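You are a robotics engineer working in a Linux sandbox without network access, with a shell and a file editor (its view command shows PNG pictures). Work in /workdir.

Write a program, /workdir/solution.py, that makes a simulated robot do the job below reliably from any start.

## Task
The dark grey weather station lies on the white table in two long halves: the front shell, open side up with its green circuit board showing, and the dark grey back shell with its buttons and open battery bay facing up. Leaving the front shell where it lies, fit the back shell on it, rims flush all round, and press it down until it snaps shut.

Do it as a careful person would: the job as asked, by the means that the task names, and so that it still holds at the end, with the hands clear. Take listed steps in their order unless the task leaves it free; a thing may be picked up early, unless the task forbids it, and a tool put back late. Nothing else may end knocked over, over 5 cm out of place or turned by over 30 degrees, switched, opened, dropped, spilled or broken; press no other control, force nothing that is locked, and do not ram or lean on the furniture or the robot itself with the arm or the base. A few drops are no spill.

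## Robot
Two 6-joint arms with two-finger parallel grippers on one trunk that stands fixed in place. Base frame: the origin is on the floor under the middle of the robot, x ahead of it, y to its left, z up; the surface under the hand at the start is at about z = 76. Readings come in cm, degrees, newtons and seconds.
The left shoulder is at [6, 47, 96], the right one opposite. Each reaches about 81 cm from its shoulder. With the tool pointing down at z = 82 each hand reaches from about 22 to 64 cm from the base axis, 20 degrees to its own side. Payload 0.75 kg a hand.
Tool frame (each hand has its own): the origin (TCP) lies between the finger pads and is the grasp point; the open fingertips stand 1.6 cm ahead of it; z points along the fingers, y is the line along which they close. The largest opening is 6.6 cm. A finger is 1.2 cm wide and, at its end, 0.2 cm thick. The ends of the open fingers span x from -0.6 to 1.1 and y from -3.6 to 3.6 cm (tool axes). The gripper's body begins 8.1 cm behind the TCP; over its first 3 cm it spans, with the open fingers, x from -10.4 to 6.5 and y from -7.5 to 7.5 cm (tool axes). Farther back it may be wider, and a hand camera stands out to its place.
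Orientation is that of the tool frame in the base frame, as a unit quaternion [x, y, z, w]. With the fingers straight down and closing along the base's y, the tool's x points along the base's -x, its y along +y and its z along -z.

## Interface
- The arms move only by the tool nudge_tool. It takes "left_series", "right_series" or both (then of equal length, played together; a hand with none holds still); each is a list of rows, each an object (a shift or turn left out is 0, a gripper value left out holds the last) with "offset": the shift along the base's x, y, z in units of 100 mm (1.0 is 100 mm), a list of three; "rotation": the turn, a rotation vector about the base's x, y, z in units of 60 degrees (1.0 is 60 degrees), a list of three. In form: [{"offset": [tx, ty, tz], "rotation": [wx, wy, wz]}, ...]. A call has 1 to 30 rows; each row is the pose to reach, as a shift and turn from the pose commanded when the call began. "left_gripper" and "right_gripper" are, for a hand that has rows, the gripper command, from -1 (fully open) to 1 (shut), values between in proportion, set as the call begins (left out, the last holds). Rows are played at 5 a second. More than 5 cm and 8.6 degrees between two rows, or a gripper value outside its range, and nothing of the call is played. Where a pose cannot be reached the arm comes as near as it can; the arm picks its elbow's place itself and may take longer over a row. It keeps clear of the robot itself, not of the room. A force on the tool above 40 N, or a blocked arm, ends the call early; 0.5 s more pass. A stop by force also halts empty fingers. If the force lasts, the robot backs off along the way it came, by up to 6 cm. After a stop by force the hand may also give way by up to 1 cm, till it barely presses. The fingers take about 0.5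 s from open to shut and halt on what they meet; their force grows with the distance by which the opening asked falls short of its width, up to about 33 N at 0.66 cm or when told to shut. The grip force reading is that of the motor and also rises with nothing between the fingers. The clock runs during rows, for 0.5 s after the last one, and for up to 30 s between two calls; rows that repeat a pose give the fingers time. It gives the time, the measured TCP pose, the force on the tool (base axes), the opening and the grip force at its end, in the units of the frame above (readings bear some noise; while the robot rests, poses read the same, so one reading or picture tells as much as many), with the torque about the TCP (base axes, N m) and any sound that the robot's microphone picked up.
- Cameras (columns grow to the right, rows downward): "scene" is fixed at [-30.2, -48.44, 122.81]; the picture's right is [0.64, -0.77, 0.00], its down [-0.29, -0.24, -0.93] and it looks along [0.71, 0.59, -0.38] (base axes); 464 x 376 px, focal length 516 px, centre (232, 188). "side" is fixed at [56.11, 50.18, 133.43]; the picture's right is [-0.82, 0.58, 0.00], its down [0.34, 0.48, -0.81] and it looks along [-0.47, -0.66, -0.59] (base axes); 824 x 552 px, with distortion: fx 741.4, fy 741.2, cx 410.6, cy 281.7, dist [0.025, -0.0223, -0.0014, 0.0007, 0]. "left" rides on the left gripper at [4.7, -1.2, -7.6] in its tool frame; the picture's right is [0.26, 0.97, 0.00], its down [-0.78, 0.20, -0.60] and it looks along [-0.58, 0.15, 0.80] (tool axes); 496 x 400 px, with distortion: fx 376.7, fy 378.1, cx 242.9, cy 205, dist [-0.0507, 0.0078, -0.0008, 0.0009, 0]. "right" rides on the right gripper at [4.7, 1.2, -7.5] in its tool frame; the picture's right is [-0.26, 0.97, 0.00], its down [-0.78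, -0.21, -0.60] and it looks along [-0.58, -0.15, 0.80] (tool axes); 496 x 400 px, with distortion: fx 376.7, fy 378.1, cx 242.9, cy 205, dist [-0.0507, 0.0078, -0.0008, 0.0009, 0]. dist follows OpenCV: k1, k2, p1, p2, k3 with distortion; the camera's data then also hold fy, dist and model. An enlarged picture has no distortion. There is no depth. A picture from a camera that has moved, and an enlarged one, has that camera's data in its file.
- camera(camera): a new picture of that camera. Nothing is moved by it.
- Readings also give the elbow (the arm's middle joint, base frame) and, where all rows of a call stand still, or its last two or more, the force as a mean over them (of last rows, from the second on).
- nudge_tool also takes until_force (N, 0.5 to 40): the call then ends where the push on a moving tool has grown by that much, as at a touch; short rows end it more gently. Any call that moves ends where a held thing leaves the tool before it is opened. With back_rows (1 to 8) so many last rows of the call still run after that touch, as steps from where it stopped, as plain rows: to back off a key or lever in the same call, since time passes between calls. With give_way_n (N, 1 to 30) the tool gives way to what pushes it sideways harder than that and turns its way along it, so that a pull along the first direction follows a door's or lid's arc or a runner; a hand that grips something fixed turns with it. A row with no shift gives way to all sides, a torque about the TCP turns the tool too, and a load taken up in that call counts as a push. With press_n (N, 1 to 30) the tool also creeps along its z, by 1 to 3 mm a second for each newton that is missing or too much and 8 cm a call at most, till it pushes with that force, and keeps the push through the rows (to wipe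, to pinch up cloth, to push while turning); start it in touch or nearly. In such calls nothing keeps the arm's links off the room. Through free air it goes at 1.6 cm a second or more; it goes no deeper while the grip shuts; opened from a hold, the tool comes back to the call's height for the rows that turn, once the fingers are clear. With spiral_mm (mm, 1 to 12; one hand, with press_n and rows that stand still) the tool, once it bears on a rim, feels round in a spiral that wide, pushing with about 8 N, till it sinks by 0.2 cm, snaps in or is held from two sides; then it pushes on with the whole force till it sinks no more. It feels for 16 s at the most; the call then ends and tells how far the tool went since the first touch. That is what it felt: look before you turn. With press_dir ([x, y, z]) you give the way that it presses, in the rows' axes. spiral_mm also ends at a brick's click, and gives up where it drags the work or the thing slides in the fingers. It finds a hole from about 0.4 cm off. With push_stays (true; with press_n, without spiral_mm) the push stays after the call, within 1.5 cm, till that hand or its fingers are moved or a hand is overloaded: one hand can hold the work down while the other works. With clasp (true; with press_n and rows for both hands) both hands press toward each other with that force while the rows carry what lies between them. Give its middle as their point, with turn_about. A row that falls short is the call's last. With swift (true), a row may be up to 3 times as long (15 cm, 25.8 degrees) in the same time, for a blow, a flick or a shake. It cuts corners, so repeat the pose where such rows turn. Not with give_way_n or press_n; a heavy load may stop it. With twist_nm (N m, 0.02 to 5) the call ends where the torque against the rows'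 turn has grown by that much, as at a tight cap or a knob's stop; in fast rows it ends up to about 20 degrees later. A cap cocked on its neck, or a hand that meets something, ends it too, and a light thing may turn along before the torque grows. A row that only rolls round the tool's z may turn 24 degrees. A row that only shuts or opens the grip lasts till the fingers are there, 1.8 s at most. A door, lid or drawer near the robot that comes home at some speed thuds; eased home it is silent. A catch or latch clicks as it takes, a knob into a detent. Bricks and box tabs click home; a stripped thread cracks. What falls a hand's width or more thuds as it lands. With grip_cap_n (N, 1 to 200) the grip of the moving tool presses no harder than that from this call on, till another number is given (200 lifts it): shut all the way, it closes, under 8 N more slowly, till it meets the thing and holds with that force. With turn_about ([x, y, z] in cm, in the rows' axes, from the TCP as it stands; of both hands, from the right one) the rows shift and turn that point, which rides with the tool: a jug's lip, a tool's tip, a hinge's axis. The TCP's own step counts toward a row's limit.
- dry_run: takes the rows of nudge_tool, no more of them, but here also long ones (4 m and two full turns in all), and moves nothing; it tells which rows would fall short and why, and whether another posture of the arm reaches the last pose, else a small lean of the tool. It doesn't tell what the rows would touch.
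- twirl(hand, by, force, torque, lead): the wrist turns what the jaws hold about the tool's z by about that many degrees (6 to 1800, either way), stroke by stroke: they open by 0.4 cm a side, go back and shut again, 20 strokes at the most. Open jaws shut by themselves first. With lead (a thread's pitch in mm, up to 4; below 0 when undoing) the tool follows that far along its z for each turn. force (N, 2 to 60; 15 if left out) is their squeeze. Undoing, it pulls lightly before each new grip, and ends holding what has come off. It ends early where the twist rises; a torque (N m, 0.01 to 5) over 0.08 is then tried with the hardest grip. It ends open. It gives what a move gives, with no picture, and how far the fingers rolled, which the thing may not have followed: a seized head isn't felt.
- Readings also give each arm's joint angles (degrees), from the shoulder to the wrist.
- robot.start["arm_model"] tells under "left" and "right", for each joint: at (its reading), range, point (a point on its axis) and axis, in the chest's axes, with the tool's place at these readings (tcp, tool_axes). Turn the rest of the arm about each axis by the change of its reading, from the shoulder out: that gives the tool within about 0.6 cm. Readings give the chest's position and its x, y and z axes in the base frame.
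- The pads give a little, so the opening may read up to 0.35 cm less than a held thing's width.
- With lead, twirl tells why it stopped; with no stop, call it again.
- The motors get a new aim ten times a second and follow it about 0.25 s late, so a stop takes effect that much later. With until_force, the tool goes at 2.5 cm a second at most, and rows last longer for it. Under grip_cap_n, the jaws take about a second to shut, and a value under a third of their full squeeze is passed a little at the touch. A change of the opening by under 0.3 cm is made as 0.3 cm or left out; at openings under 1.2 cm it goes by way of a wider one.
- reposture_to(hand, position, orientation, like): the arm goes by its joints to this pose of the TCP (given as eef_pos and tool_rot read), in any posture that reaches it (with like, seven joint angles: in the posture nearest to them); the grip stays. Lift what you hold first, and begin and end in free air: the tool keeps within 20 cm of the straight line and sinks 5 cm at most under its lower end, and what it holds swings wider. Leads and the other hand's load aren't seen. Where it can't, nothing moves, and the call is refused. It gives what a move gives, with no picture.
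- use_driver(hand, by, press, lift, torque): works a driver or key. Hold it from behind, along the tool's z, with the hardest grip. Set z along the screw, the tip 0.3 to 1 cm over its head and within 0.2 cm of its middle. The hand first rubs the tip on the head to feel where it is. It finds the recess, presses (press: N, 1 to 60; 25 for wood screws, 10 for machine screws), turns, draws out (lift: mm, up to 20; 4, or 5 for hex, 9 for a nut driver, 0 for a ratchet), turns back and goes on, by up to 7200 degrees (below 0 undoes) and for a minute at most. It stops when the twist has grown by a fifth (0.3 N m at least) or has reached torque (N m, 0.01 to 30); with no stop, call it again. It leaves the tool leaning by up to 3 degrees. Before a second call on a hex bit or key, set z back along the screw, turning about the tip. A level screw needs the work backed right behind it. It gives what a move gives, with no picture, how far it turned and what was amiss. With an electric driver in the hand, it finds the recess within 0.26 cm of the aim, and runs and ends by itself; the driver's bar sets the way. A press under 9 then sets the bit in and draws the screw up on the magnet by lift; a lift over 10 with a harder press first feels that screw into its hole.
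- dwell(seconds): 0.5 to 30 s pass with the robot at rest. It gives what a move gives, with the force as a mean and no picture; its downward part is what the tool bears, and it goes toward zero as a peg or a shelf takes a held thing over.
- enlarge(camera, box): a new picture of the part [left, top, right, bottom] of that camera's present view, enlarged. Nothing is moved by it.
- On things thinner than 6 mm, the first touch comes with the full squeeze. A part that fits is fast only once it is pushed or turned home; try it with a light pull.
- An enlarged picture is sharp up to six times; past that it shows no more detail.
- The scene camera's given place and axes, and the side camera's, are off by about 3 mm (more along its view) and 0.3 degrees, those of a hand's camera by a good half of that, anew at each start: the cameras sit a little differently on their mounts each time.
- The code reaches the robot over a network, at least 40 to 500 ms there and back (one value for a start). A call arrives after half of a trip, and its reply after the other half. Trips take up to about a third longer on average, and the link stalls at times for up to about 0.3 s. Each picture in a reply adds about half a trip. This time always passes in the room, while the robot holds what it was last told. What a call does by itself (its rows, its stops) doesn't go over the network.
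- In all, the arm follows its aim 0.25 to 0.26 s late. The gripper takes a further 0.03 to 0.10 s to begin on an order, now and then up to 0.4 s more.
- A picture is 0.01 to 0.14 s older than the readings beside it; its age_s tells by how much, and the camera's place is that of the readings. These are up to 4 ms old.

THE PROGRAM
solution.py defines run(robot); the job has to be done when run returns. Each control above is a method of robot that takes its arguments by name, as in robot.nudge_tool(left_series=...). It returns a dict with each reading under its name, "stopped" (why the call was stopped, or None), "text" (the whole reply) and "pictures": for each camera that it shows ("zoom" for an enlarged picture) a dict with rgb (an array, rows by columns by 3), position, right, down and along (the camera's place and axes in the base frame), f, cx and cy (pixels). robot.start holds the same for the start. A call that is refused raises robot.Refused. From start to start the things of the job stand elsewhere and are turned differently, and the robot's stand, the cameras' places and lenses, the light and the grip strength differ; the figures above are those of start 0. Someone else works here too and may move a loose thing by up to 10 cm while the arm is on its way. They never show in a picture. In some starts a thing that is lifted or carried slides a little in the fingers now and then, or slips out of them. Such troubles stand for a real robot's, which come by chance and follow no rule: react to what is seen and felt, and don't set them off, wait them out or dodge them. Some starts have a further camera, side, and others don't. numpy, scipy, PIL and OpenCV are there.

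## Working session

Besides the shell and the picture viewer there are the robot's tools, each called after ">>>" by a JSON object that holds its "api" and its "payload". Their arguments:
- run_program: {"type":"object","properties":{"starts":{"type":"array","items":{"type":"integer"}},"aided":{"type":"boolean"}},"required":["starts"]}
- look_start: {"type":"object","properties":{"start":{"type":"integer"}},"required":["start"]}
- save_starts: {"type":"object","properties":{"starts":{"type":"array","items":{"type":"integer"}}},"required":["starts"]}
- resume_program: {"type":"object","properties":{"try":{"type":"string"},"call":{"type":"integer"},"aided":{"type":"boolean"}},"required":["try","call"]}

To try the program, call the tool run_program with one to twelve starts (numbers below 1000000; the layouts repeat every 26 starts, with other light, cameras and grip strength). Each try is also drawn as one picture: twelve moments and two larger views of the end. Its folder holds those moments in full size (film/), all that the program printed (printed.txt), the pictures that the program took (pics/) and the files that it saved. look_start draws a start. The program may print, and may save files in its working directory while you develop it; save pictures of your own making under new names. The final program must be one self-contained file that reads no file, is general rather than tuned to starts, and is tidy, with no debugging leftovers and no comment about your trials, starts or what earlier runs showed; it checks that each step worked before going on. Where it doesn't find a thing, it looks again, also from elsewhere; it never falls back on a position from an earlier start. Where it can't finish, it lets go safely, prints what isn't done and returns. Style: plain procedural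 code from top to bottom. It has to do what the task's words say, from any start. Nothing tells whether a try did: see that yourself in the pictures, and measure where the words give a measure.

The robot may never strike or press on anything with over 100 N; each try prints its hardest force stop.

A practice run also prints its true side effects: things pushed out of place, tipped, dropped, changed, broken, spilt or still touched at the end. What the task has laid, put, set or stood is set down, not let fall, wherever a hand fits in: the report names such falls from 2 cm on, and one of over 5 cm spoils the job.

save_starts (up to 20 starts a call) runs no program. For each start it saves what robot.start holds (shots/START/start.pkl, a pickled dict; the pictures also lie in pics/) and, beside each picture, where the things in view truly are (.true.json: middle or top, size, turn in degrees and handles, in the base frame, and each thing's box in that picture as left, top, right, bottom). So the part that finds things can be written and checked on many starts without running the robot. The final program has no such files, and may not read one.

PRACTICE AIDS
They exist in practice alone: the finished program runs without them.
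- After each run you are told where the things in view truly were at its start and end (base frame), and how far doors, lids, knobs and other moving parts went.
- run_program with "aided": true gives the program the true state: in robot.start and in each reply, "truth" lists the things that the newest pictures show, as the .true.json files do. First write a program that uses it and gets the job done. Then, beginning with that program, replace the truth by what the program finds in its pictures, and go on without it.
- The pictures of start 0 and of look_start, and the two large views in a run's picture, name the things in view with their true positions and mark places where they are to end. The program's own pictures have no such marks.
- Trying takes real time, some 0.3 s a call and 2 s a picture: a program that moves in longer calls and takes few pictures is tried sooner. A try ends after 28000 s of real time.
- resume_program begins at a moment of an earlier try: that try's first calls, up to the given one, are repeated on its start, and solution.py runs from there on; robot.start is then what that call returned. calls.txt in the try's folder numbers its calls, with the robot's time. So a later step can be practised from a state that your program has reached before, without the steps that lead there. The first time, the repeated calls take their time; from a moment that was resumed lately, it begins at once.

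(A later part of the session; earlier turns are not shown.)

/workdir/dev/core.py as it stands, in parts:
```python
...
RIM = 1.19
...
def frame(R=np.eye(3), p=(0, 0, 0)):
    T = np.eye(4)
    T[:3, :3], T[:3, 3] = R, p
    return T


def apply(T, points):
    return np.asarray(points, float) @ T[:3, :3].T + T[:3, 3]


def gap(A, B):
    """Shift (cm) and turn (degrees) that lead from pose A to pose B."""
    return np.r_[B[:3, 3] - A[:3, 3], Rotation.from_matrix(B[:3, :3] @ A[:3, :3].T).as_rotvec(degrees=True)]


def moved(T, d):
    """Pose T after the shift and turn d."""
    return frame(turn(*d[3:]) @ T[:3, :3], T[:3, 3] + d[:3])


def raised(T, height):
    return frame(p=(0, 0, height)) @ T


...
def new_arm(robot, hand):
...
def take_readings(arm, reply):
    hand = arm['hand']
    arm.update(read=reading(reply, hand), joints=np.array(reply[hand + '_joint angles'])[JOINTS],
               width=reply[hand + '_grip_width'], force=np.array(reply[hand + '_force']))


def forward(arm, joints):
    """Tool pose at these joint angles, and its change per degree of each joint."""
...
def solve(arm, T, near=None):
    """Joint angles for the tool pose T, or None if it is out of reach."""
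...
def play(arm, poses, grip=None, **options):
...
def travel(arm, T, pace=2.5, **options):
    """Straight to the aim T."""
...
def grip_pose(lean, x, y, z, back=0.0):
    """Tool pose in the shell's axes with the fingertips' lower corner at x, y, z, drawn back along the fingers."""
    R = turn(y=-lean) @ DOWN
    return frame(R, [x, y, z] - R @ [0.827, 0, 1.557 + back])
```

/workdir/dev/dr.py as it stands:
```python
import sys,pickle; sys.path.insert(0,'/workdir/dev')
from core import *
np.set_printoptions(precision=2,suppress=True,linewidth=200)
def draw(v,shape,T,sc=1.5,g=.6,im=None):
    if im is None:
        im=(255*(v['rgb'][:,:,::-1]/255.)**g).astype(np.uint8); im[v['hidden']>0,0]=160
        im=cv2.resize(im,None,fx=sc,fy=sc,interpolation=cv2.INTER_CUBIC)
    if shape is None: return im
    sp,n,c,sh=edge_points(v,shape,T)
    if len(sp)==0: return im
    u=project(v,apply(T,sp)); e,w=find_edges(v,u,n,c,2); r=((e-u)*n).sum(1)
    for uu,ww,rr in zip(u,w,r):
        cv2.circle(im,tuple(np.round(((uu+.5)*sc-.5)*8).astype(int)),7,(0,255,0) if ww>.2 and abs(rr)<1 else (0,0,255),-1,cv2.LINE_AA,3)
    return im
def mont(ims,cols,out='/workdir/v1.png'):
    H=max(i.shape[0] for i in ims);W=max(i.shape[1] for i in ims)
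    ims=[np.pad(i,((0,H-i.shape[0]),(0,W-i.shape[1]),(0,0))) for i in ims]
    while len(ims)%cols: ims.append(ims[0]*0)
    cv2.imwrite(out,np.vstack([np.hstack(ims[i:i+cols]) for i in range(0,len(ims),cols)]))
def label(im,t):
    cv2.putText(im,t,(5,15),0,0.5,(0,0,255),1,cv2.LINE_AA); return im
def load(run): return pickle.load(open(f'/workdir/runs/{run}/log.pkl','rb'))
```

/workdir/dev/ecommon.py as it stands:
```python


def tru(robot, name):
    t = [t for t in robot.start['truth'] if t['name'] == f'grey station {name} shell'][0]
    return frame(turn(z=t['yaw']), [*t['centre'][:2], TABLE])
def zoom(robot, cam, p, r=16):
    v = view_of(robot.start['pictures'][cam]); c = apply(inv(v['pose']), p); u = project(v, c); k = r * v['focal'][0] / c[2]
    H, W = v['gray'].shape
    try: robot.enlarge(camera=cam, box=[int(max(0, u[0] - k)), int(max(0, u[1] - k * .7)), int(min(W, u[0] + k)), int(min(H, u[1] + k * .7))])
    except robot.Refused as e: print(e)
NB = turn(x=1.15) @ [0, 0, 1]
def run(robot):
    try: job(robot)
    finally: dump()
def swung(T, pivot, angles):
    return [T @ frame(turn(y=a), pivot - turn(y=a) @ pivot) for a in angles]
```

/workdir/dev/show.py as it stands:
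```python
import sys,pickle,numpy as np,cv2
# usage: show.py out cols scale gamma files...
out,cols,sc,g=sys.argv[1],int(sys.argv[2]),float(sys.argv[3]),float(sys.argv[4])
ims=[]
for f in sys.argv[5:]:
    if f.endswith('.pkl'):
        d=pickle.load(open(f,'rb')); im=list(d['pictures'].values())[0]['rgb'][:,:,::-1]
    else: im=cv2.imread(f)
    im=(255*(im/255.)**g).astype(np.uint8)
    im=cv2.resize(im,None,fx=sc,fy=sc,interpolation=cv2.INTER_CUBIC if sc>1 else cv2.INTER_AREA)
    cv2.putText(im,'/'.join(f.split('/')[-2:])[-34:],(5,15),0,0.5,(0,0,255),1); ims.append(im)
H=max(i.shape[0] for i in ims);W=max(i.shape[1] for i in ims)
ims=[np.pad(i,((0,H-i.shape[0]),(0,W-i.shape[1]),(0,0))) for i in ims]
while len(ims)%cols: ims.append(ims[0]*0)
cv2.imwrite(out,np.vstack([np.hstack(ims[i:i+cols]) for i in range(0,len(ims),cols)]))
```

View /workdir/v1.png

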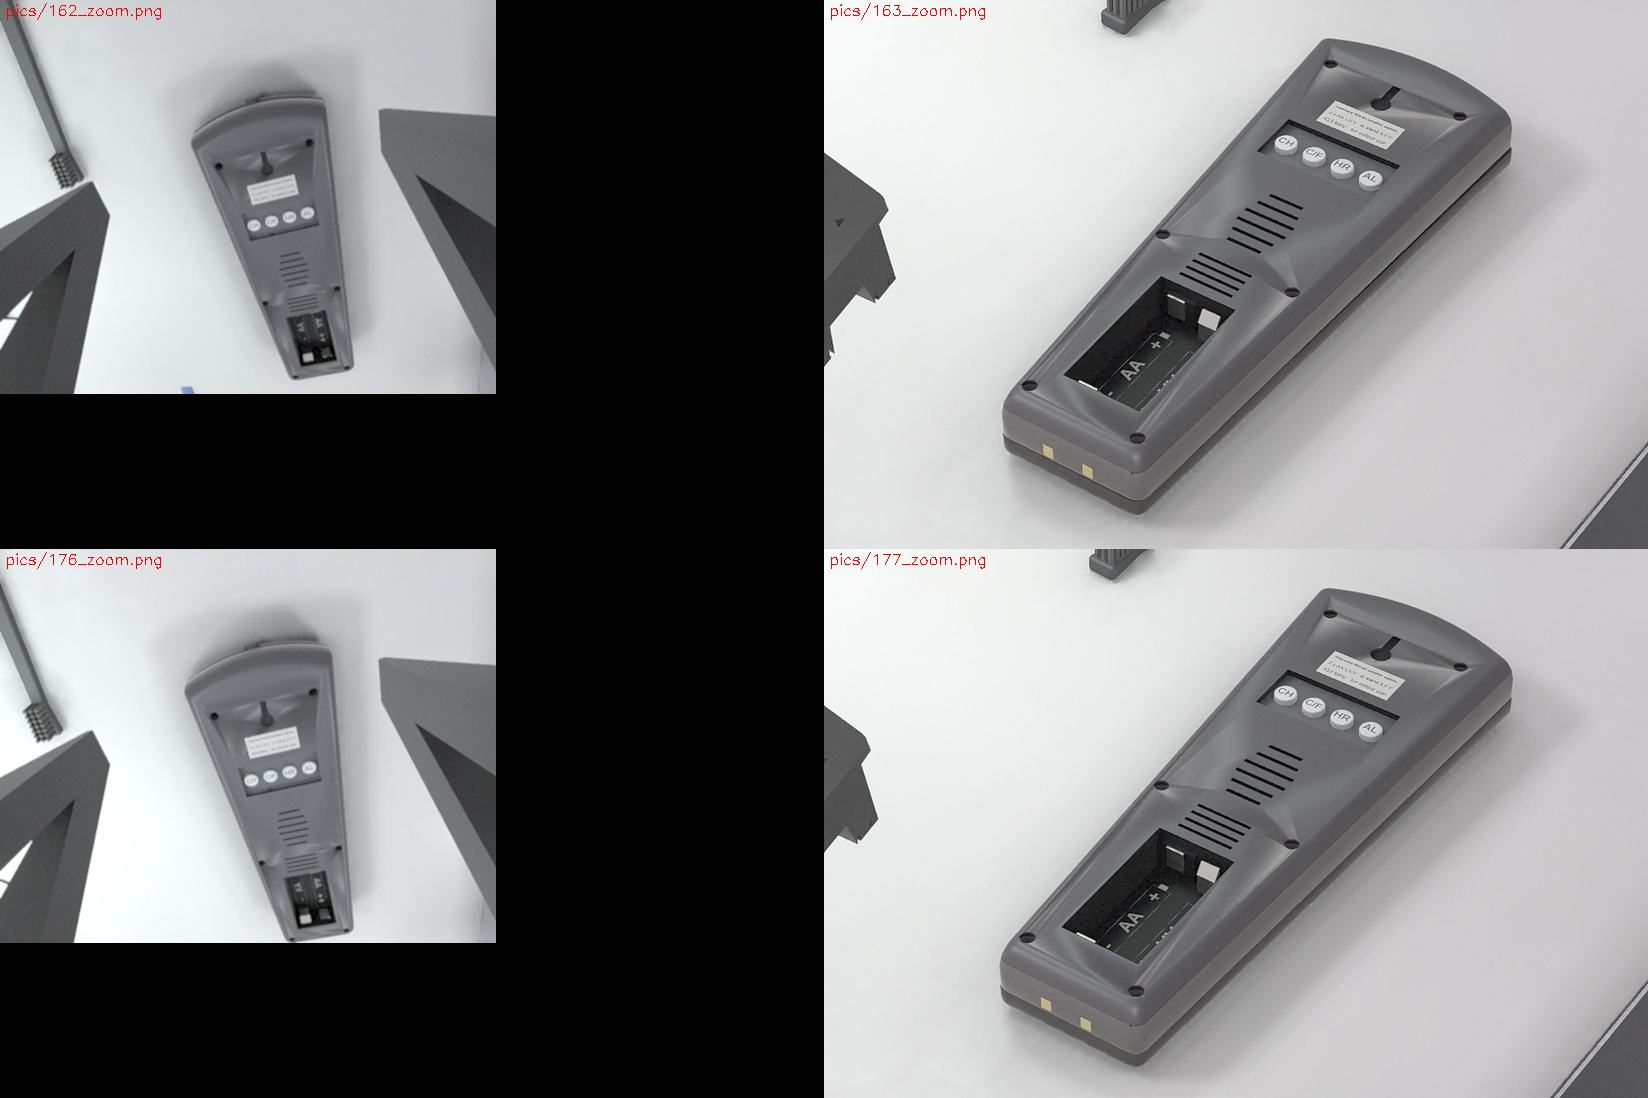

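>>> {"api": "resume_program", "payload": {"try": "014_start9", "call": 219, "aided": true}}

```text
start 9: the program ran to its end; ended at 248 s after 17 calls; force stops 0; side effects: none; picture: runs/017_start9/film.png
truly, at the start (base frame, cm): grey station front shell middle [35.6, -12.8, 76.7], turned -90.0 degrees; grey station first battery slot spring middle [35.8, 29.3, 77.0], slid to -0.0 (shut 0.0, open 0.2); cross-head screwdriver middle [53.0, 19.5, 76.9], turned -70.0 degrees; grey station second battery slot spring middle [34.3, 24.4, 77.0], slid to -0.0 (shut 0.0, open 0.2); grey station back shell middle [35.0, 20.0, 77.0], turned -90.0 degrees; grey station channel button middle [36.8, 15.5, 77.7], slid to -0.0 (shut 0.0, open 0.1); grey station unit button middle [35.6, 15.5, 77.8], slid to -0.0 (shut 0.0, open 0.1); grey station hour button middle [34.4, 15.5, 77.8], slid to -0.0 (shut 0.0, open 0.1); grey station alarm button middle [33.2, 15.5, 77.8], slid to -0.0 (shut 0.0, open 0.1); sensor channel switch middle [62.4, 32.4, 78.9], slid to 0.0 (shut 0.0, open 1.6); circuit brush middle [48.8, -30.3, 76.9], turned 86.0 degrees; plastic pry tool middle [48.8, 5.9, 76.3], turned -94.0 degrees; sensor send button middle [65.2, 29.1, 78.7], slid to -0.0 (shut 0.0, open 0.1); outdoor sensor middle [63.5, 33.5, 77.3], turned -82.0 degrees; sensor cover middle [63.0, 37.1, 78.6], turned -82.0 degrees; tester button middle [50.4, 48.4, 78.4], slid to -0.0 (shut 0.0, open 0.1)
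truly, at the end (base frame, cm): grey station front shell middle [35.8, -14.5, 76.7], turned -85.0 degrees; grey station talk button middle [36.9, -26.3, 76.7], slid to -0.0 (shut 0.0, open 0.1); plastic pry tool middle [48.8, 5.9, 76.3], turned -94.0 degrees; grey station hour button middle [35.5, -19.0, 79.1], slid to -0.0 (shut 0.0, open 0.1); grey station alarm button middle [34.3, -19.1, 79.1], slid to -0.0 (shut 0.0, open 0.1); grey station unit button middle [36.7, -19.0, 79.1], slid to -0.0 (shut 0.0, open 0.1); grey station channel button middle [37.9, -18.9, 79.1], slid to -0.0 (shut 0.0, open 0.1); grey station first battery slot spring middle [35.9, -5.1, 78.3], slid to -0.0 (shut 0.0, open 0.2); grey station back shell middle [35.8, -14.5, 78.3], turned -86.0 degrees; circuit brush middle [48.8, -30.3, 76.9], turned 86.0 degrees; cross-head screwdriver middle [53.0, 19.5, 76.9], turned -70.0 degrees; grey station second battery slot spring middle [34.7, -10.1, 78.3], slid to -0.0 (shut 0.0, open 0.2); stand cord middle [56.6, -35.8, 76.5]; weather station stand middle [67.8, 12.4, 78.9], turned -134.0 degrees; sensor send button middle [65.2, 29.1, 78.7], slid to -0.0 (shut 0.0, open 0.1); screw tray middle [67.0, -33.5, 76.8], turned -95.0 degrees
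truly, parts that move: grey station first battery slot spring slides from 0 (shut) to 2 (open) mm: -0 at the start, -0 to -0 on the way, -0 at the end; grey station second battery slot spring slides from 0 (shut) to 2 (open) mm: -0 at the start, -0 to -0 on the way, -0 at the end; grey station channel button slides from 0 (shut) to 1 (open) mm: -0 at the start, -0 to -0 on the way, -0 at the end; grey station unit button slides from 0 (shut) to 1 (open) mm: -0 at the start, -0 to -0 on the way, -0 at the end; grey station hour button slides from 0 (shut) to 1 (open) mm: -0 at the start, -0 to -0 on the way, -0 at the end; grey station alarm button slides from 0 (shut) to 1 (open) mm: -0 at the start, -0 to -0 on the way, -0 at the end; sensor channel switch slides from 0 (shut) to 16 (open) mm: 0 at the start, 0 to 0 on the way, 0 at the end; sensor send button slides from 0 (shut) to 1 (open) mm: -0 at the start, -0 to -0 on the way, -0 at the end
back 0.84 [36.16, -13.71, 77.16] -87.31
press 8 [36.25, -15.36, 81.0] [-0.3, -1.2, 12.8] ['t: 232.7'] ['truth', 'pictures']
press 15 [36.36, -15.25, 81.01] [-0.6, -1.3, 18.1] ['t: 236.2'] ['truth', 'pictures']
press 22 [36.5, -15.1, 81.0] [-2.9, -4.5, 27.1] ['t: 239.8'] ['truth', 'pictures']
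press 26 [36.61, -15.0, 81.0] [-4.1, -6.7, 31.6] ['t: 243.3'] ['truth', 'pictures']
back 0.87 [35.97, -13.98, 77.2] -87.5
```

>>> {"api": "resume_program", "payload": {"try": "014_start9", "call": 260, "aided": true}}

```text
start 9: the program ran to its end; ended at 286 s after 17 calls; force stops 0; side effects: none; picture: runs/018_start9/film.png
truly, at the start (base frame, cm): grey station front shell middle [35.6, -12.8, 76.7], turned -90.0 degrees; grey station first battery slot spring middle [35.8, 29.3, 77.0], slid to -0.0 (shut 0.0, open 0.2); cross-head screwdriver middle [53.0, 19.5, 76.9], turned -70.0 degrees; grey station second battery slot spring middle [34.3, 24.4, 77.0], slid to -0.0 (shut 0.0, open 0.2); grey station back shell middle [35.0, 20.0, 77.0], turned -90.0 degrees; grey station channel button middle [36.8, 15.5, 77.7], slid to -0.0 (shut 0.0, open 0.1); grey station unit button middle [35.6, 15.5, 77.8], slid to -0.0 (shut 0.0, open 0.1); grey station hour button middle [34.4, 15.5, 77.8], slid to -0.0 (shut 0.0, open 0.1); grey station alarm button middle [33.2, 15.5, 77.8], slid to -0.0 (shut 0.0, open 0.1); sensor channel switch middle [62.4, 32.4, 78.9], slid to 0.0 (shut 0.0, open 1.6); circuit brush middle [48.8, -30.3, 76.9], turned 86.0 degrees; plastic pry tool middle [48.8, 5.9, 76.3], turned -94.0 degrees; sensor send button middle [65.2, 29.1, 78.7], slid to -0.0 (shut 0.0, open 0.1); outdoor sensor middle [63.5, 33.5, 77.3], turned -82.0 degrees; sensor cover middle [63.0, 37.1, 78.6], turned -82.0 degrees; tester button middle [50.4, 48.4, 78.4], slid to -0.0 (shut 0.0, open 0.1)
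truly, at the end (base frame, cm): grey station front shell middle [36.5, -13.9, 76.7], turned -83.0 degrees; grey station talk button middle [38.0, -25.6, 76.7], slid to -0.0 (shut 0.0, open 0.1); grey station alarm button middle [35.2, -18.6, 79.1], slid to -0.0 (shut 0.0, open 0.1); grey station hour button middle [36.4, -18.5, 79.1], slid to -0.0 (shut 0.0, open 0.1); grey station unit button middle [37.6, -18.3, 79.1], slid to -0.0 (shut 0.0, open 0.1); grey station channel button middle [38.7, -18.2, 79.1], slid to -0.0 (shut 0.0, open 0.1); plastic pry tool middle [48.8, 5.9, 76.3], turned -94.0 degrees; grey station first battery slot spring middle [36.3, -4.5, 78.3], slid to -0.0 (shut 0.0, open 0.2); grey station back shell middle [36.5, -13.9, 78.3], turned -84.0 degrees; circuit brush middle [48.8, -30.3, 76.9], turned 86.0 degrees; grey station second battery slot spring middle [35.3, -9.6, 78.3], slid to -0.0 (shut 0.0, open 0.2); cross-head screwdriver middle [53.0, 19.5, 76.9], turned -70.0 degrees; stand cord middle [56.6, -35.8, 76.5]; weather station stand middle [67.8, 12.4, 78.9], turned -134.0 degrees; screw tray middle [67.0, -33.5, 76.8], turned -95.0 degrees; sensor send button middle [65.2, 29.1, 78.7], slid to -0.0 (shut 0.0, open 0.1)
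truly, parts that move: grey station first battery slot spring slides from 0 (shut) to 2 (open) mm: -0 at the start, -0 to -0 on the way, -0 at the end; grey station second battery slot spring slides from 0 (shut) to 2 (open) mm: -0 at the start, -0 to -0 on the way, -0 at the end; grey station channel button slides from 0 (shut) to 1 (open) mm: -0 at the start, -0 to -0 on the way, -0 at the end; grey station unit button slides from 0 (shut) to 1 (open) mm: -0 at the start, -0 to -0 on the way, -0 at the end; grey station hour button slides from 0 (shut) to 1 (open) mm: -0 at the start, -0 to -0 on the way, -0 at the end; grey station alarm button slides from 0 (shut) to 1 (open) mm: -0 at the start, -0 to -0 on the way, -0 at the end; sensor channel switch slides from 0 (shut) to 16 (open) mm: 0 at the start, 0 to 0 on the way, 0 at the end; sensor send button slides from 0 (shut) to 1 (open) mm: -0 at the start, -0 to -0 on the way, -0 at the end
back 0.9 [36.35, -13.78, 77.06] -85.16
press 8 [36.54, -15.26, 80.99] [-8.1, -10.3, 11.3] ['t: 270.8'] ['truth', 'pictures']
press 15 [36.72, -15.1, 81.01] [-8.8, -9.2, 18.8] ['t: 274.3'] ['truth', 'pictures']
press 22 [37.03, -14.77, 81.01] [-11.1, -13.2, 26.3] ['t: 277.9'] ['truth', 'pictures']
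press 26 [37.23, -14.6, 81.01] [-10.9, -12.8, 32.9] ['t: 281.4'] ['truth', 'pictures']
back 0.86 [36.71, -13.41, 77.12] -85.51
```

```bash
cd /workdir; cat > dev/e12.py <<'E'
def job(robot):
    Rr = new_arm(robot, 'right'); front = tru(robot, 'front')
    for p in ((-8, 0, 1), (0, 0, 1), (8, 0, 1)):
        zoom(robot, 'side', apply(front, p), 6.5)
E
cat dev/core.py dev/ecommon.py dev/e12.py > solution.py; ls runs/003_start0/pics | grep zoom.png; ls runs/004_start9/pics | grep zoom.png;  ls runs/014_start9/pics | grep zoom.png
```

```text
001_zoom.png
002_zoom.png
003_zoom.png
004_zoom.png
009_zoom.png
010_zoom.png
013_zoom.png
018_zoom.png
022_zoom.png
003_zoom.png
004_zoom.png
005_zoom.png
006_zoom.png
063_zoom.png
086_zoom.png
135_zoom.png
155_zoom.png
202_zoom.png
249_zoom.png
293_zoom.png
```

>>> {"api": "run_program", "payload": {"starts": [9], "aided": true}}

```text
start 9: the program ran to its end; ended at 0 s after 3 calls; force stops 0; side effects: none; picture: runs/019_start9/film.png
truly, at the start (base frame, cm): grey station front shell middle [35.6, -12.8, 76.7], turned -90.0 degrees; grey station first battery slot spring middle [35.8, 29.3, 77.0], slid to -0.0 (shut 0.0, open 0.2); cross-head screwdriver middle [53.0, 19.5, 76.9], turned -70.0 degrees; grey station second battery slot spring middle [34.3, 24.4, 77.0], slid to -0.0 (shut 0.0, open 0.2); grey station back shell middle [35.0, 20.0, 77.0], turned -90.0 degrees; grey station channel button middle [36.8, 15.5, 77.7], slid to -0.0 (shut 0.0, open 0.1); grey station unit button middle [35.6, 15.5, 77.8], slid to -0.0 (shut 0.0, open 0.1); grey station hour button middle [34.4, 15.5, 77.8], slid to -0.0 (shut 0.0, open 0.1); grey station alarm button middle [33.2, 15.5, 77.8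], slid to -0.0 (shut 0.0, open 0.1); sensor channel switch middle [62.4, 32.4, 78.9], slid to 0.0 (shut 0.0, open 1.6); circuit brush middle [48.8, -30.3, 76.9], turned 86.0 degrees; plastic pry tool middle [48.8, 5.9, 76.3], turned -94.0 degrees; sensor send button middle [65.2, 29.1, 78.7], slid to -0.0 (shut 0.0, open 0.1); outdoor sensor middle [63.5, 33.5, 77.3], turned -82.0 degrees; sensor cover middle [63.0, 37.1, 78.6], turned -82.0 degrees; tester button middle [50.4, 48.4, 78.4], slid to -0.0 (shut 0.0, open 0.1)
truly, at the end (base frame, cm): grey station front shell middle [35.6, -12.8, 76.7], turned -90.0 degrees; grey station first battery slot spring middle [35.8, 29.3, 77.0], slid to -0.0 (shut 0.0, open 0.2); cross-head screwdriver middle [53.0, 19.5, 76.9], turned -70.0 degrees; grey station second battery slot spring middle [34.3, 24.4, 77.0], slid to -0.0 (shut 0.0, open 0.2); grey station back shell middle [35.0, 20.0, 77.0], turned -90.0 degrees; grey station channel button middle [36.8, 15.5, 77.7], slid to -0.0 (shut 0.0, open 0.1); grey station unit button middle [35.6, 15.5, 77.8], slid to -0.0 (shut 0.0, open 0.1); grey station hour button middle [34.4, 15.5, 77.8], slid to -0.0 (shut 0.0, open 0.1); grey station alarm button middle [33.2, 15.5, 77.8], slid to -0.0 (shut 0.0, open 0.1); grey station talk button middle [35.7, -24.7, 76.8], slid to -0.0 (shut 0.0, open 0.1); sensor channel switch middle [62.4, 32.4, 78.9], slid to 0.0 (shut 0.0, open 1.6); circuit brush middle [48.8, -30.3, 76.9], turned 86.0 degrees; plastic pry tool middle [48.8, 5.9, 76.3], turned -94.0 degrees; sensor send button middle [65.2, 29.1, 78.7], slid to -0.0 (shut 0.0, open 0.1); outdoor sensor middle [63.5, 33.5, 77.3], turned -82.0 degrees; sensor cover middle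 [63.0, 37.1, 78.6], turned -82.0 degrees
truly, parts that move: grey station first battery slot spring slides from 0 (shut) to 2 (open) mm: -0 at the start, -0 to -0 on the way, -0 at the end; grey station second battery slot spring slides from 0 (shut) to 2 (open) mm: -0 at the start, -0 to -0 on the way, -0 at the end; grey station channel button slides from 0 (shut) to 1 (open) mm: -0 at the start, -0 to -0 on the way, -0 at the end; grey station unit button slides from 0 (shut) to 1 (open) mm: -0 at the start, -0 to -0 on the way, -0 at the end; grey station hour button slides from 0 (shut) to 1 (open) mm: -0 at the start, -0 to -0 on the way, -0 at the end; grey station alarm button slides from 0 (shut) to 1 (open) mm: -0 at the start, -0 to -0 on the way, -0 at the end; sensor channel switch slides from 0 (shut) to 16 (open) mm: 0 at the start, 0 to 0 on the way, 0 at the end; sensor send button slides from 0 (shut) to 1 (open) mm: -0 at the start, -0 to -0 on the way, -0 at the end
```

```bash
cd /workdir; ls runs/019_start9/pics; python dev/show.py v1.png 2 1.0 0.42 runs/019_start9/pics/00[1-3]_zoom.png runs/014_start9/pics/063_zoom.png
```

```text
000_left.json
000_left.png
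000_right.json
000_right.png
000_scene.json
000_scene.png
000_side.json
000_side.png
001_zoom.json
001_zoom.png
002_zoom.json
002_zoom.png
003_zoom.json
003_zoom.png
```

View /workdir/v1.png

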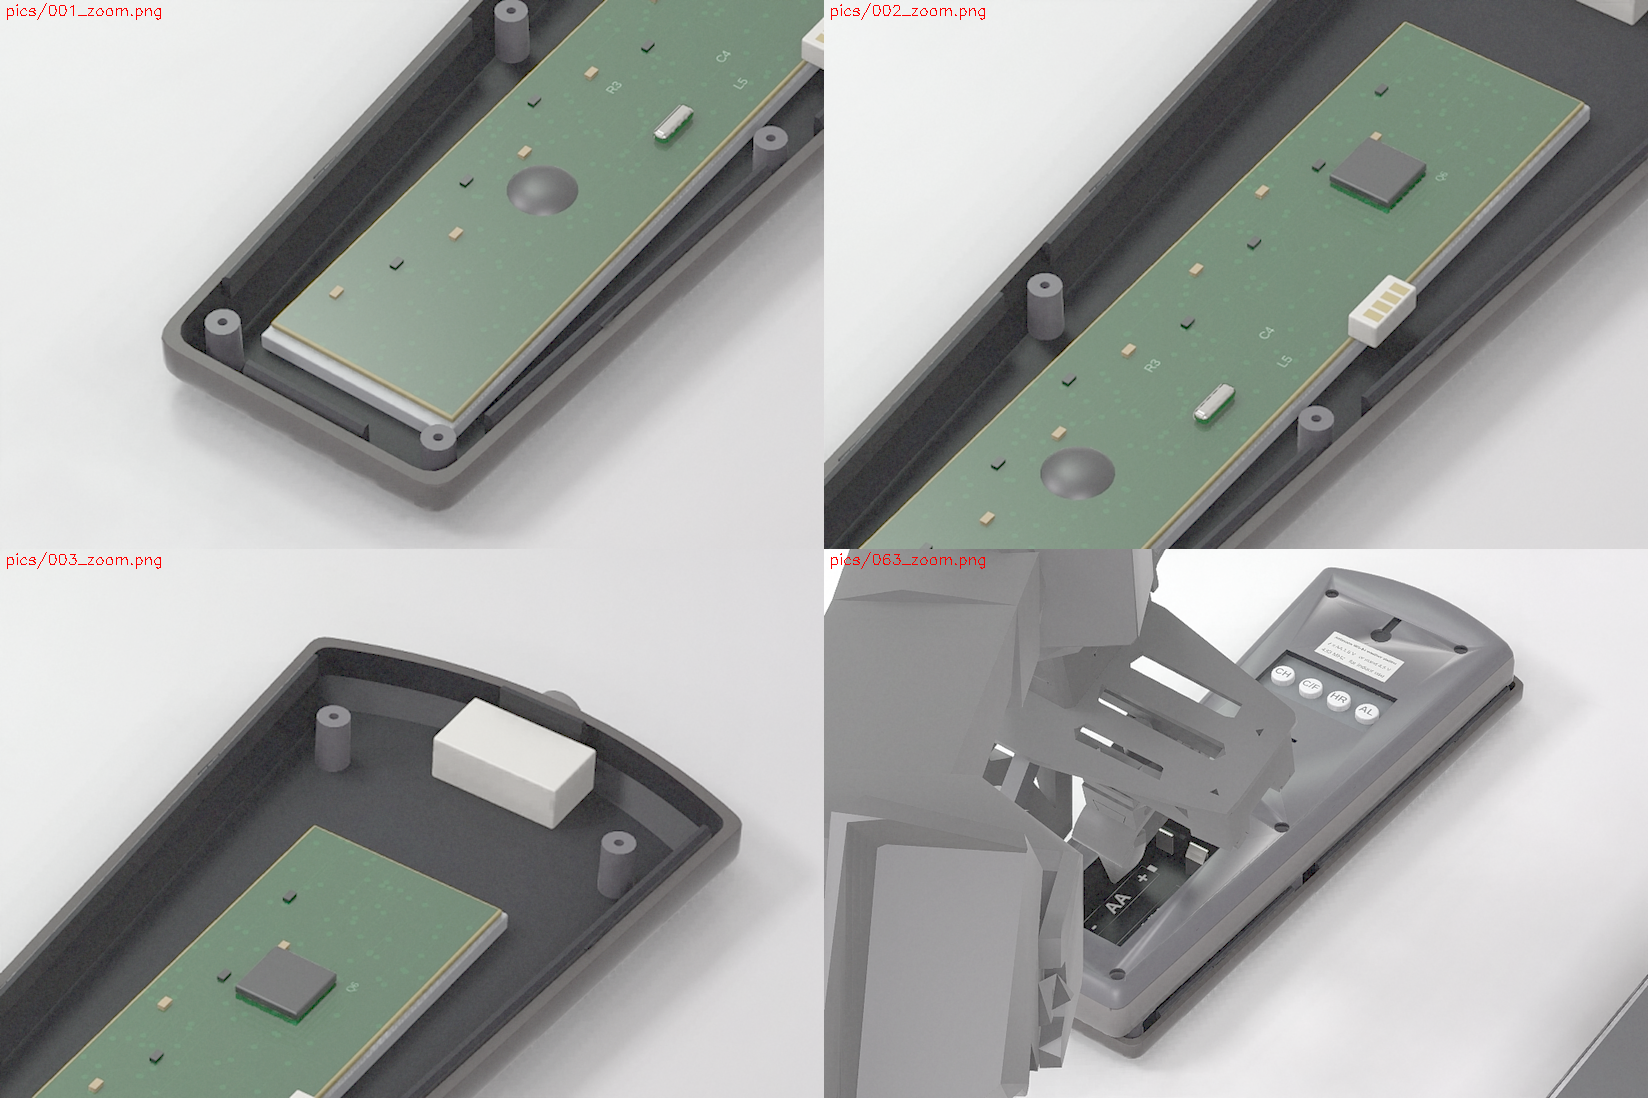

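```bash
cd /workdir; cat > /tmp/a.py <<'E'
import sys; sys.path.insert(0,'/workdir/dev')
from dr import *
log=load('014_start9')
G=[a for a,k in log if a[0]=='_glide']
for a in G[48:82]: print('want',a[1],'err',a[2]-a[1],'lag',a[3])
E
python /tmp/a.py | sed 's/  */ /g'
```

```text
want [-0.25 0.37 -0.67 0.2 0.36 -0.15] err [-0.03 0.18 -0.6 0.05 0.22 -0.1 ] lag [ 0.23 0.46 -1.23 -1.12 0.14 0.72]
want [ 0.01 0.09 1.55 -0.22 -1.54 0.06] err [-0.14 0.18 -0.82 0.28 0.28 0.14] lag [ 0.37 0.35 -0.14 -1.41 -0.27 0.89]
want [ 0.09 0.33 0.18 -0.38 -0.49 0.15] err [-0.09 -0.27 -0.27 0.38 0.53 -0.15] lag [ 0.62 0.63 0.13 -1.8 -0.8 1.04]
want [ 0.02 -1.92 -0.48 -0.04 2.4 0.12] err [ 0.01 0.81 -0.89 -0.01 0.44 -0.11] lag [ 0.45 -2.96 -0.04 -1.21 -0.48 1.09]
want [ -9.55 -25.89 49.48 2.7 -22.38 -12.32] err [-0.04 -0.99 0.45 0.25 -0.09 -0.71] lag [ 0.27 -1.97 0.1 -1.59 -0.76 1.4 ]
want [ 10.28 31.66 -60.36 -2.65 29.01 12.69] err [-0.03 0.83 -0.31 -0.62 0.05 0.37] lag [ 0.63 -0.21 -0. -1.17 -0.48 1.14]
want [ 0.04 1.14 -0.34 -0.28 -1.7 0.93] err [-0.04 -0.03 -0.12 0.12 0.34 0.05] lag [ 0.67 -0.18 0.12 -1.29 -1.13 1.09]
want [ 0.05 0.54 0.54 -0.15 -1.29 -0.05] err [ 0.04 -0.74 1.12 0.13 -0.65 0.18] lag [ 0.63 0.55 -0.8 -1.37 -0.35 0.91]
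want [-0.07 0.48 -0.25 0.21 -0.16 -0.11] err [-0.01 -0.44 0.2 -0.01 -0.11 -0.1 ] lag [ 0.3 1. -0.8 -1.31 -0.24 1.26]
want [ 0.03 -1.79 -0.65 -0.03 2.44 0.11] err [ 0. 0.67 0.57 -0.24 -0.56 0.27] lag [ 0.39 -2.6 -1.29 -1.11 0.42 0.86]
want [ -9.46 -30.29 57.36 3.92 -27.08 -13.17] err [-0.26 -0.96 -0.89 0.51 0.68 -0.76] lag [ 0.55 -1.64 -0.29 -1.82 -0.63 1.82]
want [ 9.39 31.5 -58.83 -2.51 28.48 12.3 ] err [ 0.24 1.01 -0.42 -0.66 0.47 0.14] lag [ 0.55 -0.02 -0.34 -1.02 -0.46 1.18]
want [-0.43 -1.21 4.19 -0.16 -4.29 0.74] err [ 0.23 -0.3 1.2 -0.05 -1.11 0.38] lag [ 0.18 -1.95 -1.24 -0.97 0.19 0.8 ]
want [-0.14 -0.13 -0.48 -0.03 0.52 -0.44] err [ 0.1 0.18 -0.1 0.06 -0.15 0.9 ] lag [ 0.17 -2.25 -0.48 -1.03 -0.09 0.76]
want [-0.27 0.34 -1.04 0.57 0.92 -1.5 ] err [-0.04 -0.41 0.83 -0.22 -0.32 0.47] lag [ 0.25 0.41 -1.35 -1.2 0.16 0.65]
want [ 0.07 0.25 -0.4 0. 0.14 -0.3 ] err [-0.04 -0.07 0.19 -0.07 0.04 0.1 ] lag [ 0.53 0.32 -1.21 -1.13 0. 0.73]
want [ 0.07 -0.11 0.23 -0.03 -0.36 -0. ] err [ 0.01 -0.13 0.74 0.04 -0.38 -0.03] lag [ 0.51 -1.95 -1.69 -1.16 0.21 0.77]
want [-0.01 0.35 -1.24 0.05 0.78 -0.08] err [ 0.07 0.51 -1.26 -0.09 0.86 0.23] lag [ 0.44 -0.19 -0.03 -1.07 -0.77 0.55]
want [-0.1 -0.26 0.74 0.1 -0.48 -0.08] err [-0.02 0.24 -0.18 -0.18 -0.01 -0.13] lag [ 0.26 -2.35 -0.96 -1.11 -0.1 0.77]
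want [ 0.05 -0.26 0.29 0.17 -0.04 0.13] err [-0.07 -0.26 0.46 -0.18 -0.31 -0.24] lag [ 0.33 -1.99 -1.5 -1. 0.2 0.88]
want [ 0.07 0.12 -0.21 0.16 0.13 0.14] err [ 0.04 -0.12 1.12 -0.4 -0.99 -0.01] lag [ 0.47 0.14 -1.71 -0.67 0.57 0.79]
want [-0.04 -0.04 -0.79 0.35 0.73 -0.05] err [ 0.08 0.47 -1.31 0.05 0.7 0.06] lag [ 0.39 -0.34 0.05 -0.89 -0.53 0.73]
want [-0.12 -0.21 0.81 -0.02 -0.46 0.04] err [ 0.06 -0.03 -0.71 0.11 -0.01 -0.13] lag [ 0.19 -2.04 -0.56 -1. -0.04 0.86]
want [-0.09 -0.04 0.8 0.15 -0.05 -0.03] err [ 0.08 -0.24 1.03 -0.2 -0.79 0.21] lag [ 0.13 -1.81 -1.88 -0.67 0.74 0.65]
want [-0.04 0.24 -1.08 0.04 0.94 -0.17] err [-0.04 -0.3 1.2 0.25 -0.84 0.27] lag [ 0.17 0.4 -1.74 -0.92 0.58 0.5 ]
want [ 0.07 0.04 -0.64 -0.39 0.41 -0.14] err [-0.03 0.17 -0.06 0.41 0.1 -0.13] lag [ 0.49 0.23 -1.2 -1.17 0.15 0.74]
want [-0.03 0.75 -0.28 -0.17 -0.55 -0.1 ] err [ 0.04 0.02 -0.59 0.15 0.55 -0.05] lag [ 0.45 0.25 -0.63 -1.16 -0.45 0.74]
want [ 0.08 0.38 0.1 -0.23 -0.49 0.09] err [-0.03 -0.02 -0.77 0.02 -0.34 0.08] lag [ 0.51 0.27 -0.56 -1.18 -0.11 0.71]
want [ 0.01 -1.76 -0.71 -0.05 2.47 0.15] err [ 0.05 1.33 -1.02 -0.32 0.79 -0.01] lag [ 0.44 -3.33 0.54 -1.07 -0.86 0.75]
want [ -9.52 -30.71 58.52 5.1 -27.76 -13.98] err [-0.17 -1.05 -0.87 0.48 0.54 -0.6 ] lag [ 0.35 -2.28 0.61 -1.4 -1.26 1.33]
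want [ 9.47 29.87 -55.36 -4.02 26.15 13.16] err [-0.09 -0.57 3.01 -0.18 -1.9 0.22] lag [ 0.69 0.68 -1.95 -1.28 0.71 0.89]
want [ 0.14 0.81 -0.35 -0.66 -1.57 1.58] err [ 0.14 0.26 -0.68 -0.24 0.21 -0.04] lag [ 0.55 0.42 -1.27 -1.03 -0.34 0.93]
want [-0.21 -0.3 0.8 0.52 -0.29 -0.14] err [ 0.27 0.26 -0.37 -0.64 -0.35 0.61] lag [ 0.1 -2.25 -0.7 -0.6 0.1 0.59]
want [-0.28 -0.15 0.01 0.98 0.45 -0.79] err [ 0.06 -0.29 0.83 0.04 -0.01 0.52] lag [ 0.14 -1.85 -1.52 -0.9 0.75 0.31]
```

```bash
cd /workdir; cat > /tmp/a.py <<'E'
import sys; sys.path.insert(0,'/workdir/dev')
from dr import *
log=load('014_start9')
class F: pass
f=F(); f.start=pickle.load(open('shots/9/start.pkl','rb')); L=new_arm(f,'left')
P=[a for a,k in log if a[0]=='_play' and a[1]=='left']
rows=[]
for a in P:
    r=a[4]; take_readings(L,r); q=solve(L,L['read']); qa=solve(L,a[2][-1])
    if q is None or qa is None: continue
    T,J=forward(L,q); J=J.copy(); J[:3]=np.degrees(J[:3])/100
    tau=J.T@np.r_[r['left_force'],r['left_ft_torque']]
    rows.append(np.r_[q,qa-q,tau,q-L['joints'],gap(forward(L,L['joints'])[0],L['read'])])
R=np.array(rows)
for r in R[68:90]: print('lag',r[6:12],'tau',r[12:18],'ik-j',r[18:24])
print(R[60:,24:].std(0), R[60:,24:].mean(0))
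E
python /tmp/a.py | sed 's/  */ /g'
```

```text
lag [ 0.18 -1.95 -1.24 -0.97 0.19 0.8 ] tau [-0.21 -2.48 -7.13 -0.1 -6.99 -0.03] ik-j [ 0.05 -0.09 0.15 -0.08 -0.05 0.11]
lag [ 0.17 -2.25 -0.48 -1.03 -0.09 0.76] tau [-0.21 -1.61 -6.32 0. -6.58 0.03] ik-j [ 0. 0.07 -0.13 -0.05 0.12 -0.03]
lag [ 0.25 0.41 -1.35 -1.2 0.16 0.65] tau [ 1.45 1.58 3.03 0.23 2.74 -0.01] ik-j [-0.01 -0. -0.03 0.09 0.03 -0.06]
lag [ 0.53 0.32 -1.21 -1.13 0. 0.73] tau [ 0.22 4.79 7.44 -0.18 6.18 -0.01] ik-j [ 0.02 -0.12 0.26 0.03 -0.2 0.04]
lag [ 0.51 -1.95 -1.69 -1.16 0.21 0.77] tau [-0.57 5.75 3.42 -0.32 0.68 -0.04] ik-j [-0. -0.07 0.24 0.13 -0.14 -0.1 ]
lag [ 0.44 -0.19 -0.02 -1.07 -0.77 0.55] tau [ 0.46 4.38 7.04 -0.02 6.11 -0.06] ik-j [-0.05 0.09 -0.16 -0.01 0.21 0.04]
lag [ 0.26 -2.35 -0.96 -1.11 -0.11 0.77] tau [ 0.87 1.64 -1.74 0.13 -3.14 0.02] ik-j [ 0.03 0.06 -0.1 0.02 0.11 0.04]
lag [ 0.33 -1.99 -1.49 -1. 0.2 0.88] tau [ 0.34 0.58 -3.46 0.03 -4.61 -0. ] ik-j [ 0.01 -0.06 0.05 0. 0.07 0.03]
lag [ 0.47 0.14 -1.7 -0.67 0.57 0.79] tau [-0.66 -0.48 -0.36 -0.38 -0.09 -0.03] ik-j [ 0.02 0.04 0.07 -0.04 0.01 -0.04]
lag [ 0.39 -0.34 0.05 -0.89 -0.53 0.73] tau [ 0.17 5.2 7.62 -0.22 6.32 -0.04] ik-j [-0.03 0.07 -0.13 -0.04 0.04 -0.02]
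lag [ 0.19 -2.04 -0.56 -1. -0.04 0.86] tau [ 0.03 -1.8 -5.74 -0.08 -5.96 -0.08] ik-j [ 0.01 -0.17 0.37 0.06 -0.22 -0.11]
lag [ 0.13 -1.81 -1.88 -0.67 0.74 0.65] tau [ 0.57 -1.33 -6.38 0.11 -6.8 -0.06] ik-j [-0.01 -0.04 -0.1 0.01 0.04 -0.03]
lag [ 0.17 0.4 -1.74 -0.92 0.58 0.5 ] tau [-0.08 2.33 3.78 -0.13 3.1 0.04] ik-j [ 0.01 -0. 0.02 -0. -0.06 0.06]
lag [ 0.49 0.23 -1.19 -1.17 0.15 0.74] tau [0.24 3.09 5.42 0.06 4.86 0.05] ik-j [-0.05 0. 0.01 0.01 0.04 -0.01]
lag [ 0.45 0.25 -0.63 -1.16 -0.45 0.74] tau [ 0.23 3.43 6.5 -0.06 6.1 -0.01] ik-j [-0.04 -0.03 0.04 0.1 0.04 -0.06]
lag [ 0.51 0.27 -0.56 -1.18 -0.11 0.71] tau [-0.59 -4.64 -3.78 -0.04 -1.75 0.02] ik-j [ 0.01 -0.07 0.06 -0.01 0.01 0.12]
lag [ 0.48 0.28 -0.72 -1.15 0.15 0.68] tau [-0.34 -4.22 -3.84 -0.07 -2.13 0. ] ik-j [ 0.03 -0.07 0.02 -0.14 -0.05 0.14]
lag [ 0.5 0.26 -0.73 -1.4 0.24 0.85] tau [-0.32 -5.1 -4.56 -0.01 -2.51 -0.01] ik-j [ 0.01 0.04 0.03 0.01 -0.04 -0.03]
lag [ 0.44 -3.33 0.54 -1.07 -0.86 0.75] tau [-0.16 5.35 2.86 -0.14 0.26 -0.04] ik-j [-0.02 0.1 -0.28 -0.07 0.25 0.09]
lag [ 0.35 -2.28 0.61 -1.4 -1.27 1.33] tau [-0.16 1.13 -4.8 0.01 -3.26 -0.05] ik-j [-0. 0.04 -0.03 -0.09 0.03 0.11]
lag [ 0.69 0.67 -1.95 -1.28 0.71 0.89] tau [ 0.06 4.33 7.4 -0.16 6.15 -0.03] ik-j [-0.02 -0.06 0.12 0.1 -0.13 0.09]
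lag [ 0.55 0.42 -1.27 -1.03 -0.34 0.93] tau [ 0.05 3.69 7.08 -0.05 6.51 0.01] ik-j [-0.04 -0.19 0.4 0. -0.28 -0.07]
[0.03 0.02 0.04 0.07 0.05 0.06] [0. 0.01 0.01 0. 0.01 0.01]
```

```bash
cd /workdir; cat > dev/e13.py <<'E'
def job(robot):
    L = new_arm(robot, 'left'); front = tru(robot, 'front')
    G = front @ frame(p=(0, 0, RIM + 8)) @ grip_pose(25, -6.3, 2.38, .55)
    travel(L, raised(G, 3)); travel(L, G, pace=.5)
    for d in ([0, 0, -.04, 0, 0, 0], [.04, 0, 0, 0, 0, 0], [0, .04, 0, 0, 0, 0], [0, 0, 0, 0, 0, .1], [0, 0, 0, .1, 0, 0]):
        for i in range(30):
            play(L, [moved(L['aim'], np.array(d, float))])
    for i in range(8): play(L, [L['aim']] * 2)
E
cat dev/core.py dev/ecommon.py dev/e13.py > solution.py
```

```text
(no output)
```

>>> {"api": "run_program", "payload": {"starts": [4], "aided": true}}

```text
start 4: the program ran to its end; ended at 153 s after 160 calls; force stops 0; side effects: none; picture: runs/020_start4/film.png
truly, at the start (base frame, cm): grey station front shell middle [33.5, -14.3, 76.7], turned -89.0 degrees; grey station alarm button middle [33.2, 10.5, 77.8], slid to -0.0 (shut 0.0, open 0.1); grey station hour button middle [34.4, 10.5, 77.8], slid to -0.0 (shut 0.0, open 0.1); grey station unit button middle [35.6, 10.5, 77.8], slid to -0.0 (shut 0.0, open 0.1); grey station back shell middle [35.0, 15.0, 77.0], turned -90.0 degrees; grey station channel button middle [36.8, 10.5, 77.7], slid to -0.0 (shut 0.0, open 0.1); grey station second battery slot spring middle [34.3, 19.4, 77.0], slid to -0.0 (shut 0.0, open 0.2); grey station first battery slot spring middle [35.8, 24.3, 77.0], slid to -0.0 (shut 0.0, open 0.2); grey station talk button middle [33.6, -26.2, 76.8], slid to -0.0 (shut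 0.0, open 0.1); cross-head screwdriver middle [53.0, 14.5, 76.9], turned -70.0 degrees; plastic pry tool middle [48.8, 0.9, 76.3], turned -94.0 degrees; circuit brush middle [48.8, -35.3, 76.9], turned 86.0 degrees; stand cord middle [56.6, -40.8, 76.5]; sensor channel switch middle [62.4, 27.4, 78.9], slid to 0.0 (shut 0.0, open 1.6); sensor send button middle [65.2, 24.1, 78.7], slid to -0.0 (shut 0.0, open 0.1); tester button middle [50.4, 43.4, 78.4], slid to -0.0 (shut 0.0, open 0.1)
truly, at the end (base frame, cm): grey station front shell middle [33.5, -14.3, 76.7], turned -89.0 degrees; plastic pry tool middle [48.8, 0.9, 76.3], turned -94.0 degrees; grey station channel button middle [36.8, 10.5, 77.7], slid to -0.0 (shut 0.0, open 0.1); grey station unit button middle [35.6, 10.5, 77.8], slid to -0.0 (shut 0.0, open 0.1); grey station hour button middle [34.4, 10.5, 77.8], slid to -0.0 (shut 0.0, open 0.1); grey station alarm button middle [33.2, 10.5, 77.8], slid to -0.0 (shut 0.0, open 0.1); grey station talk button middle [33.6, -26.2, 76.8], slid to -0.0 (shut 0.0, open 0.1); grey station back shell middle [35.0, 15.0, 77.0], turned -90.0 degrees; grey station second battery slot spring middle [34.3, 19.4, 77.0], slid to -0.0 (shut 0.0, open 0.2); cross-head screwdriver middle [53.0, 14.5, 76.9], turned -70.0 degrees; circuit brush middle [48.8, -35.3, 76.9], turned 86.0 degrees; grey station first battery slot spring middle [35.8, 24.3, 77.0], slid to -0.0 (shut 0.0, open 0.2); weather station stand middle [67.8, 7.4, 78.9], turned -134.0 degrees; stand cord middle [56.6, -40.8, 76.5]; grey station battery cover middle [72.6, -25.9, 76.2], turned -154.0 degrees; sensor send button middle [65.2, 24.1, 78.7], slid to -0.0 (shut 0.0, open 0.1)
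truly, parts that move: grey station alarm button slides from 0 (shut) to 1 (open) mm: -0 at the start, -0 to -0 on the way, -0 at the end; grey station hour button slides from 0 (shut) to 1 (open) mm: -0 at the start, -0 to -0 on the way, -0 at the end; grey station unit button slides from 0 (shut) to 1 (open) mm: -0 at the start, -0 to -0 on the way, -0 at the end; grey station channel button slides from 0 (shut) to 1 (open) mm: -0 at the start, -0 to -0 on the way, -0 at the end; grey station second battery slot spring slides from 0 (shut) to 2 (open) mm: -0 at the start, -0 to -0 on the way, -0 at the end; grey station first battery slot spring slides from 0 (shut) to 2 (open) mm: -0 at the start, -0 to -0 on the way, -0 at the end; grey station talk button slides from 0 (shut) to 1 (open) mm: -0 at the start, -0 to -0 on the way, -0 at the end; sensor channel switch slides from 0 (shut) to 16 (open) mm: 0 at the start, 0 to 0 on the way, 0 at the end
```

```bash
cd /workdir; cat > /tmp/a.py <<'E'
import sys; sys.path.insert(0,'/workdir/dev')
from dr import *
log=load('020_start4')
class F: pass
f=F(); f.start=pickle.load(open('shots/4/start.pkl','rb')); L=new_arm(f,'left')
P=[a for a,k in log if a[0]=='_play' and a[1]=='left']
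A=[];Q=[];C=[];D=[]
for a in P[1:]:
    r=a[4]; take_readings(L,r); A.append(solve(L,a[2][-1])); Q.append(solve(L,L['read'])); C.append(gap(P[1][2][-1],a[2][-1])); D.append(gap(P[1][2][-1],L['read']))
A,Q,C,D=map(np.array,(A,Q,C,D)); print(Q[0])
im=np.full((6*160,1600,3),255,np.uint8)
for col,(X,Y,s) in enumerate(((A-A[0],Q-A[0],[25]*6),(C,D,[45]*3+[22]*3))):
  for j in range(6):
    m=(X[:,j].mean()+Y[:,j].mean())/2
    for V,c in ((X,(255,0,0)),(Y,(0,0,255))):
        cv2.polylines(im,[np.c_[col*800+np.arange(len(V))*5,j*160+80-(V[:,j]-m)*s[j]].astype(np.int32)],False,c,1,cv2.LINE_AA)
    cv2.line(im,(0,j*160),(1600,j*160),(0,0,0))
  for k in range(6): cv2.line(im,(col*800+k*150,0),(col*800+k*150,960),(200,200,200))
cv2.imwrite('v1.png',im)
E
python /tmp/a.py
```

```text
[ 57.17  47.03  54.75  16.42  58.58 -38.29]
```

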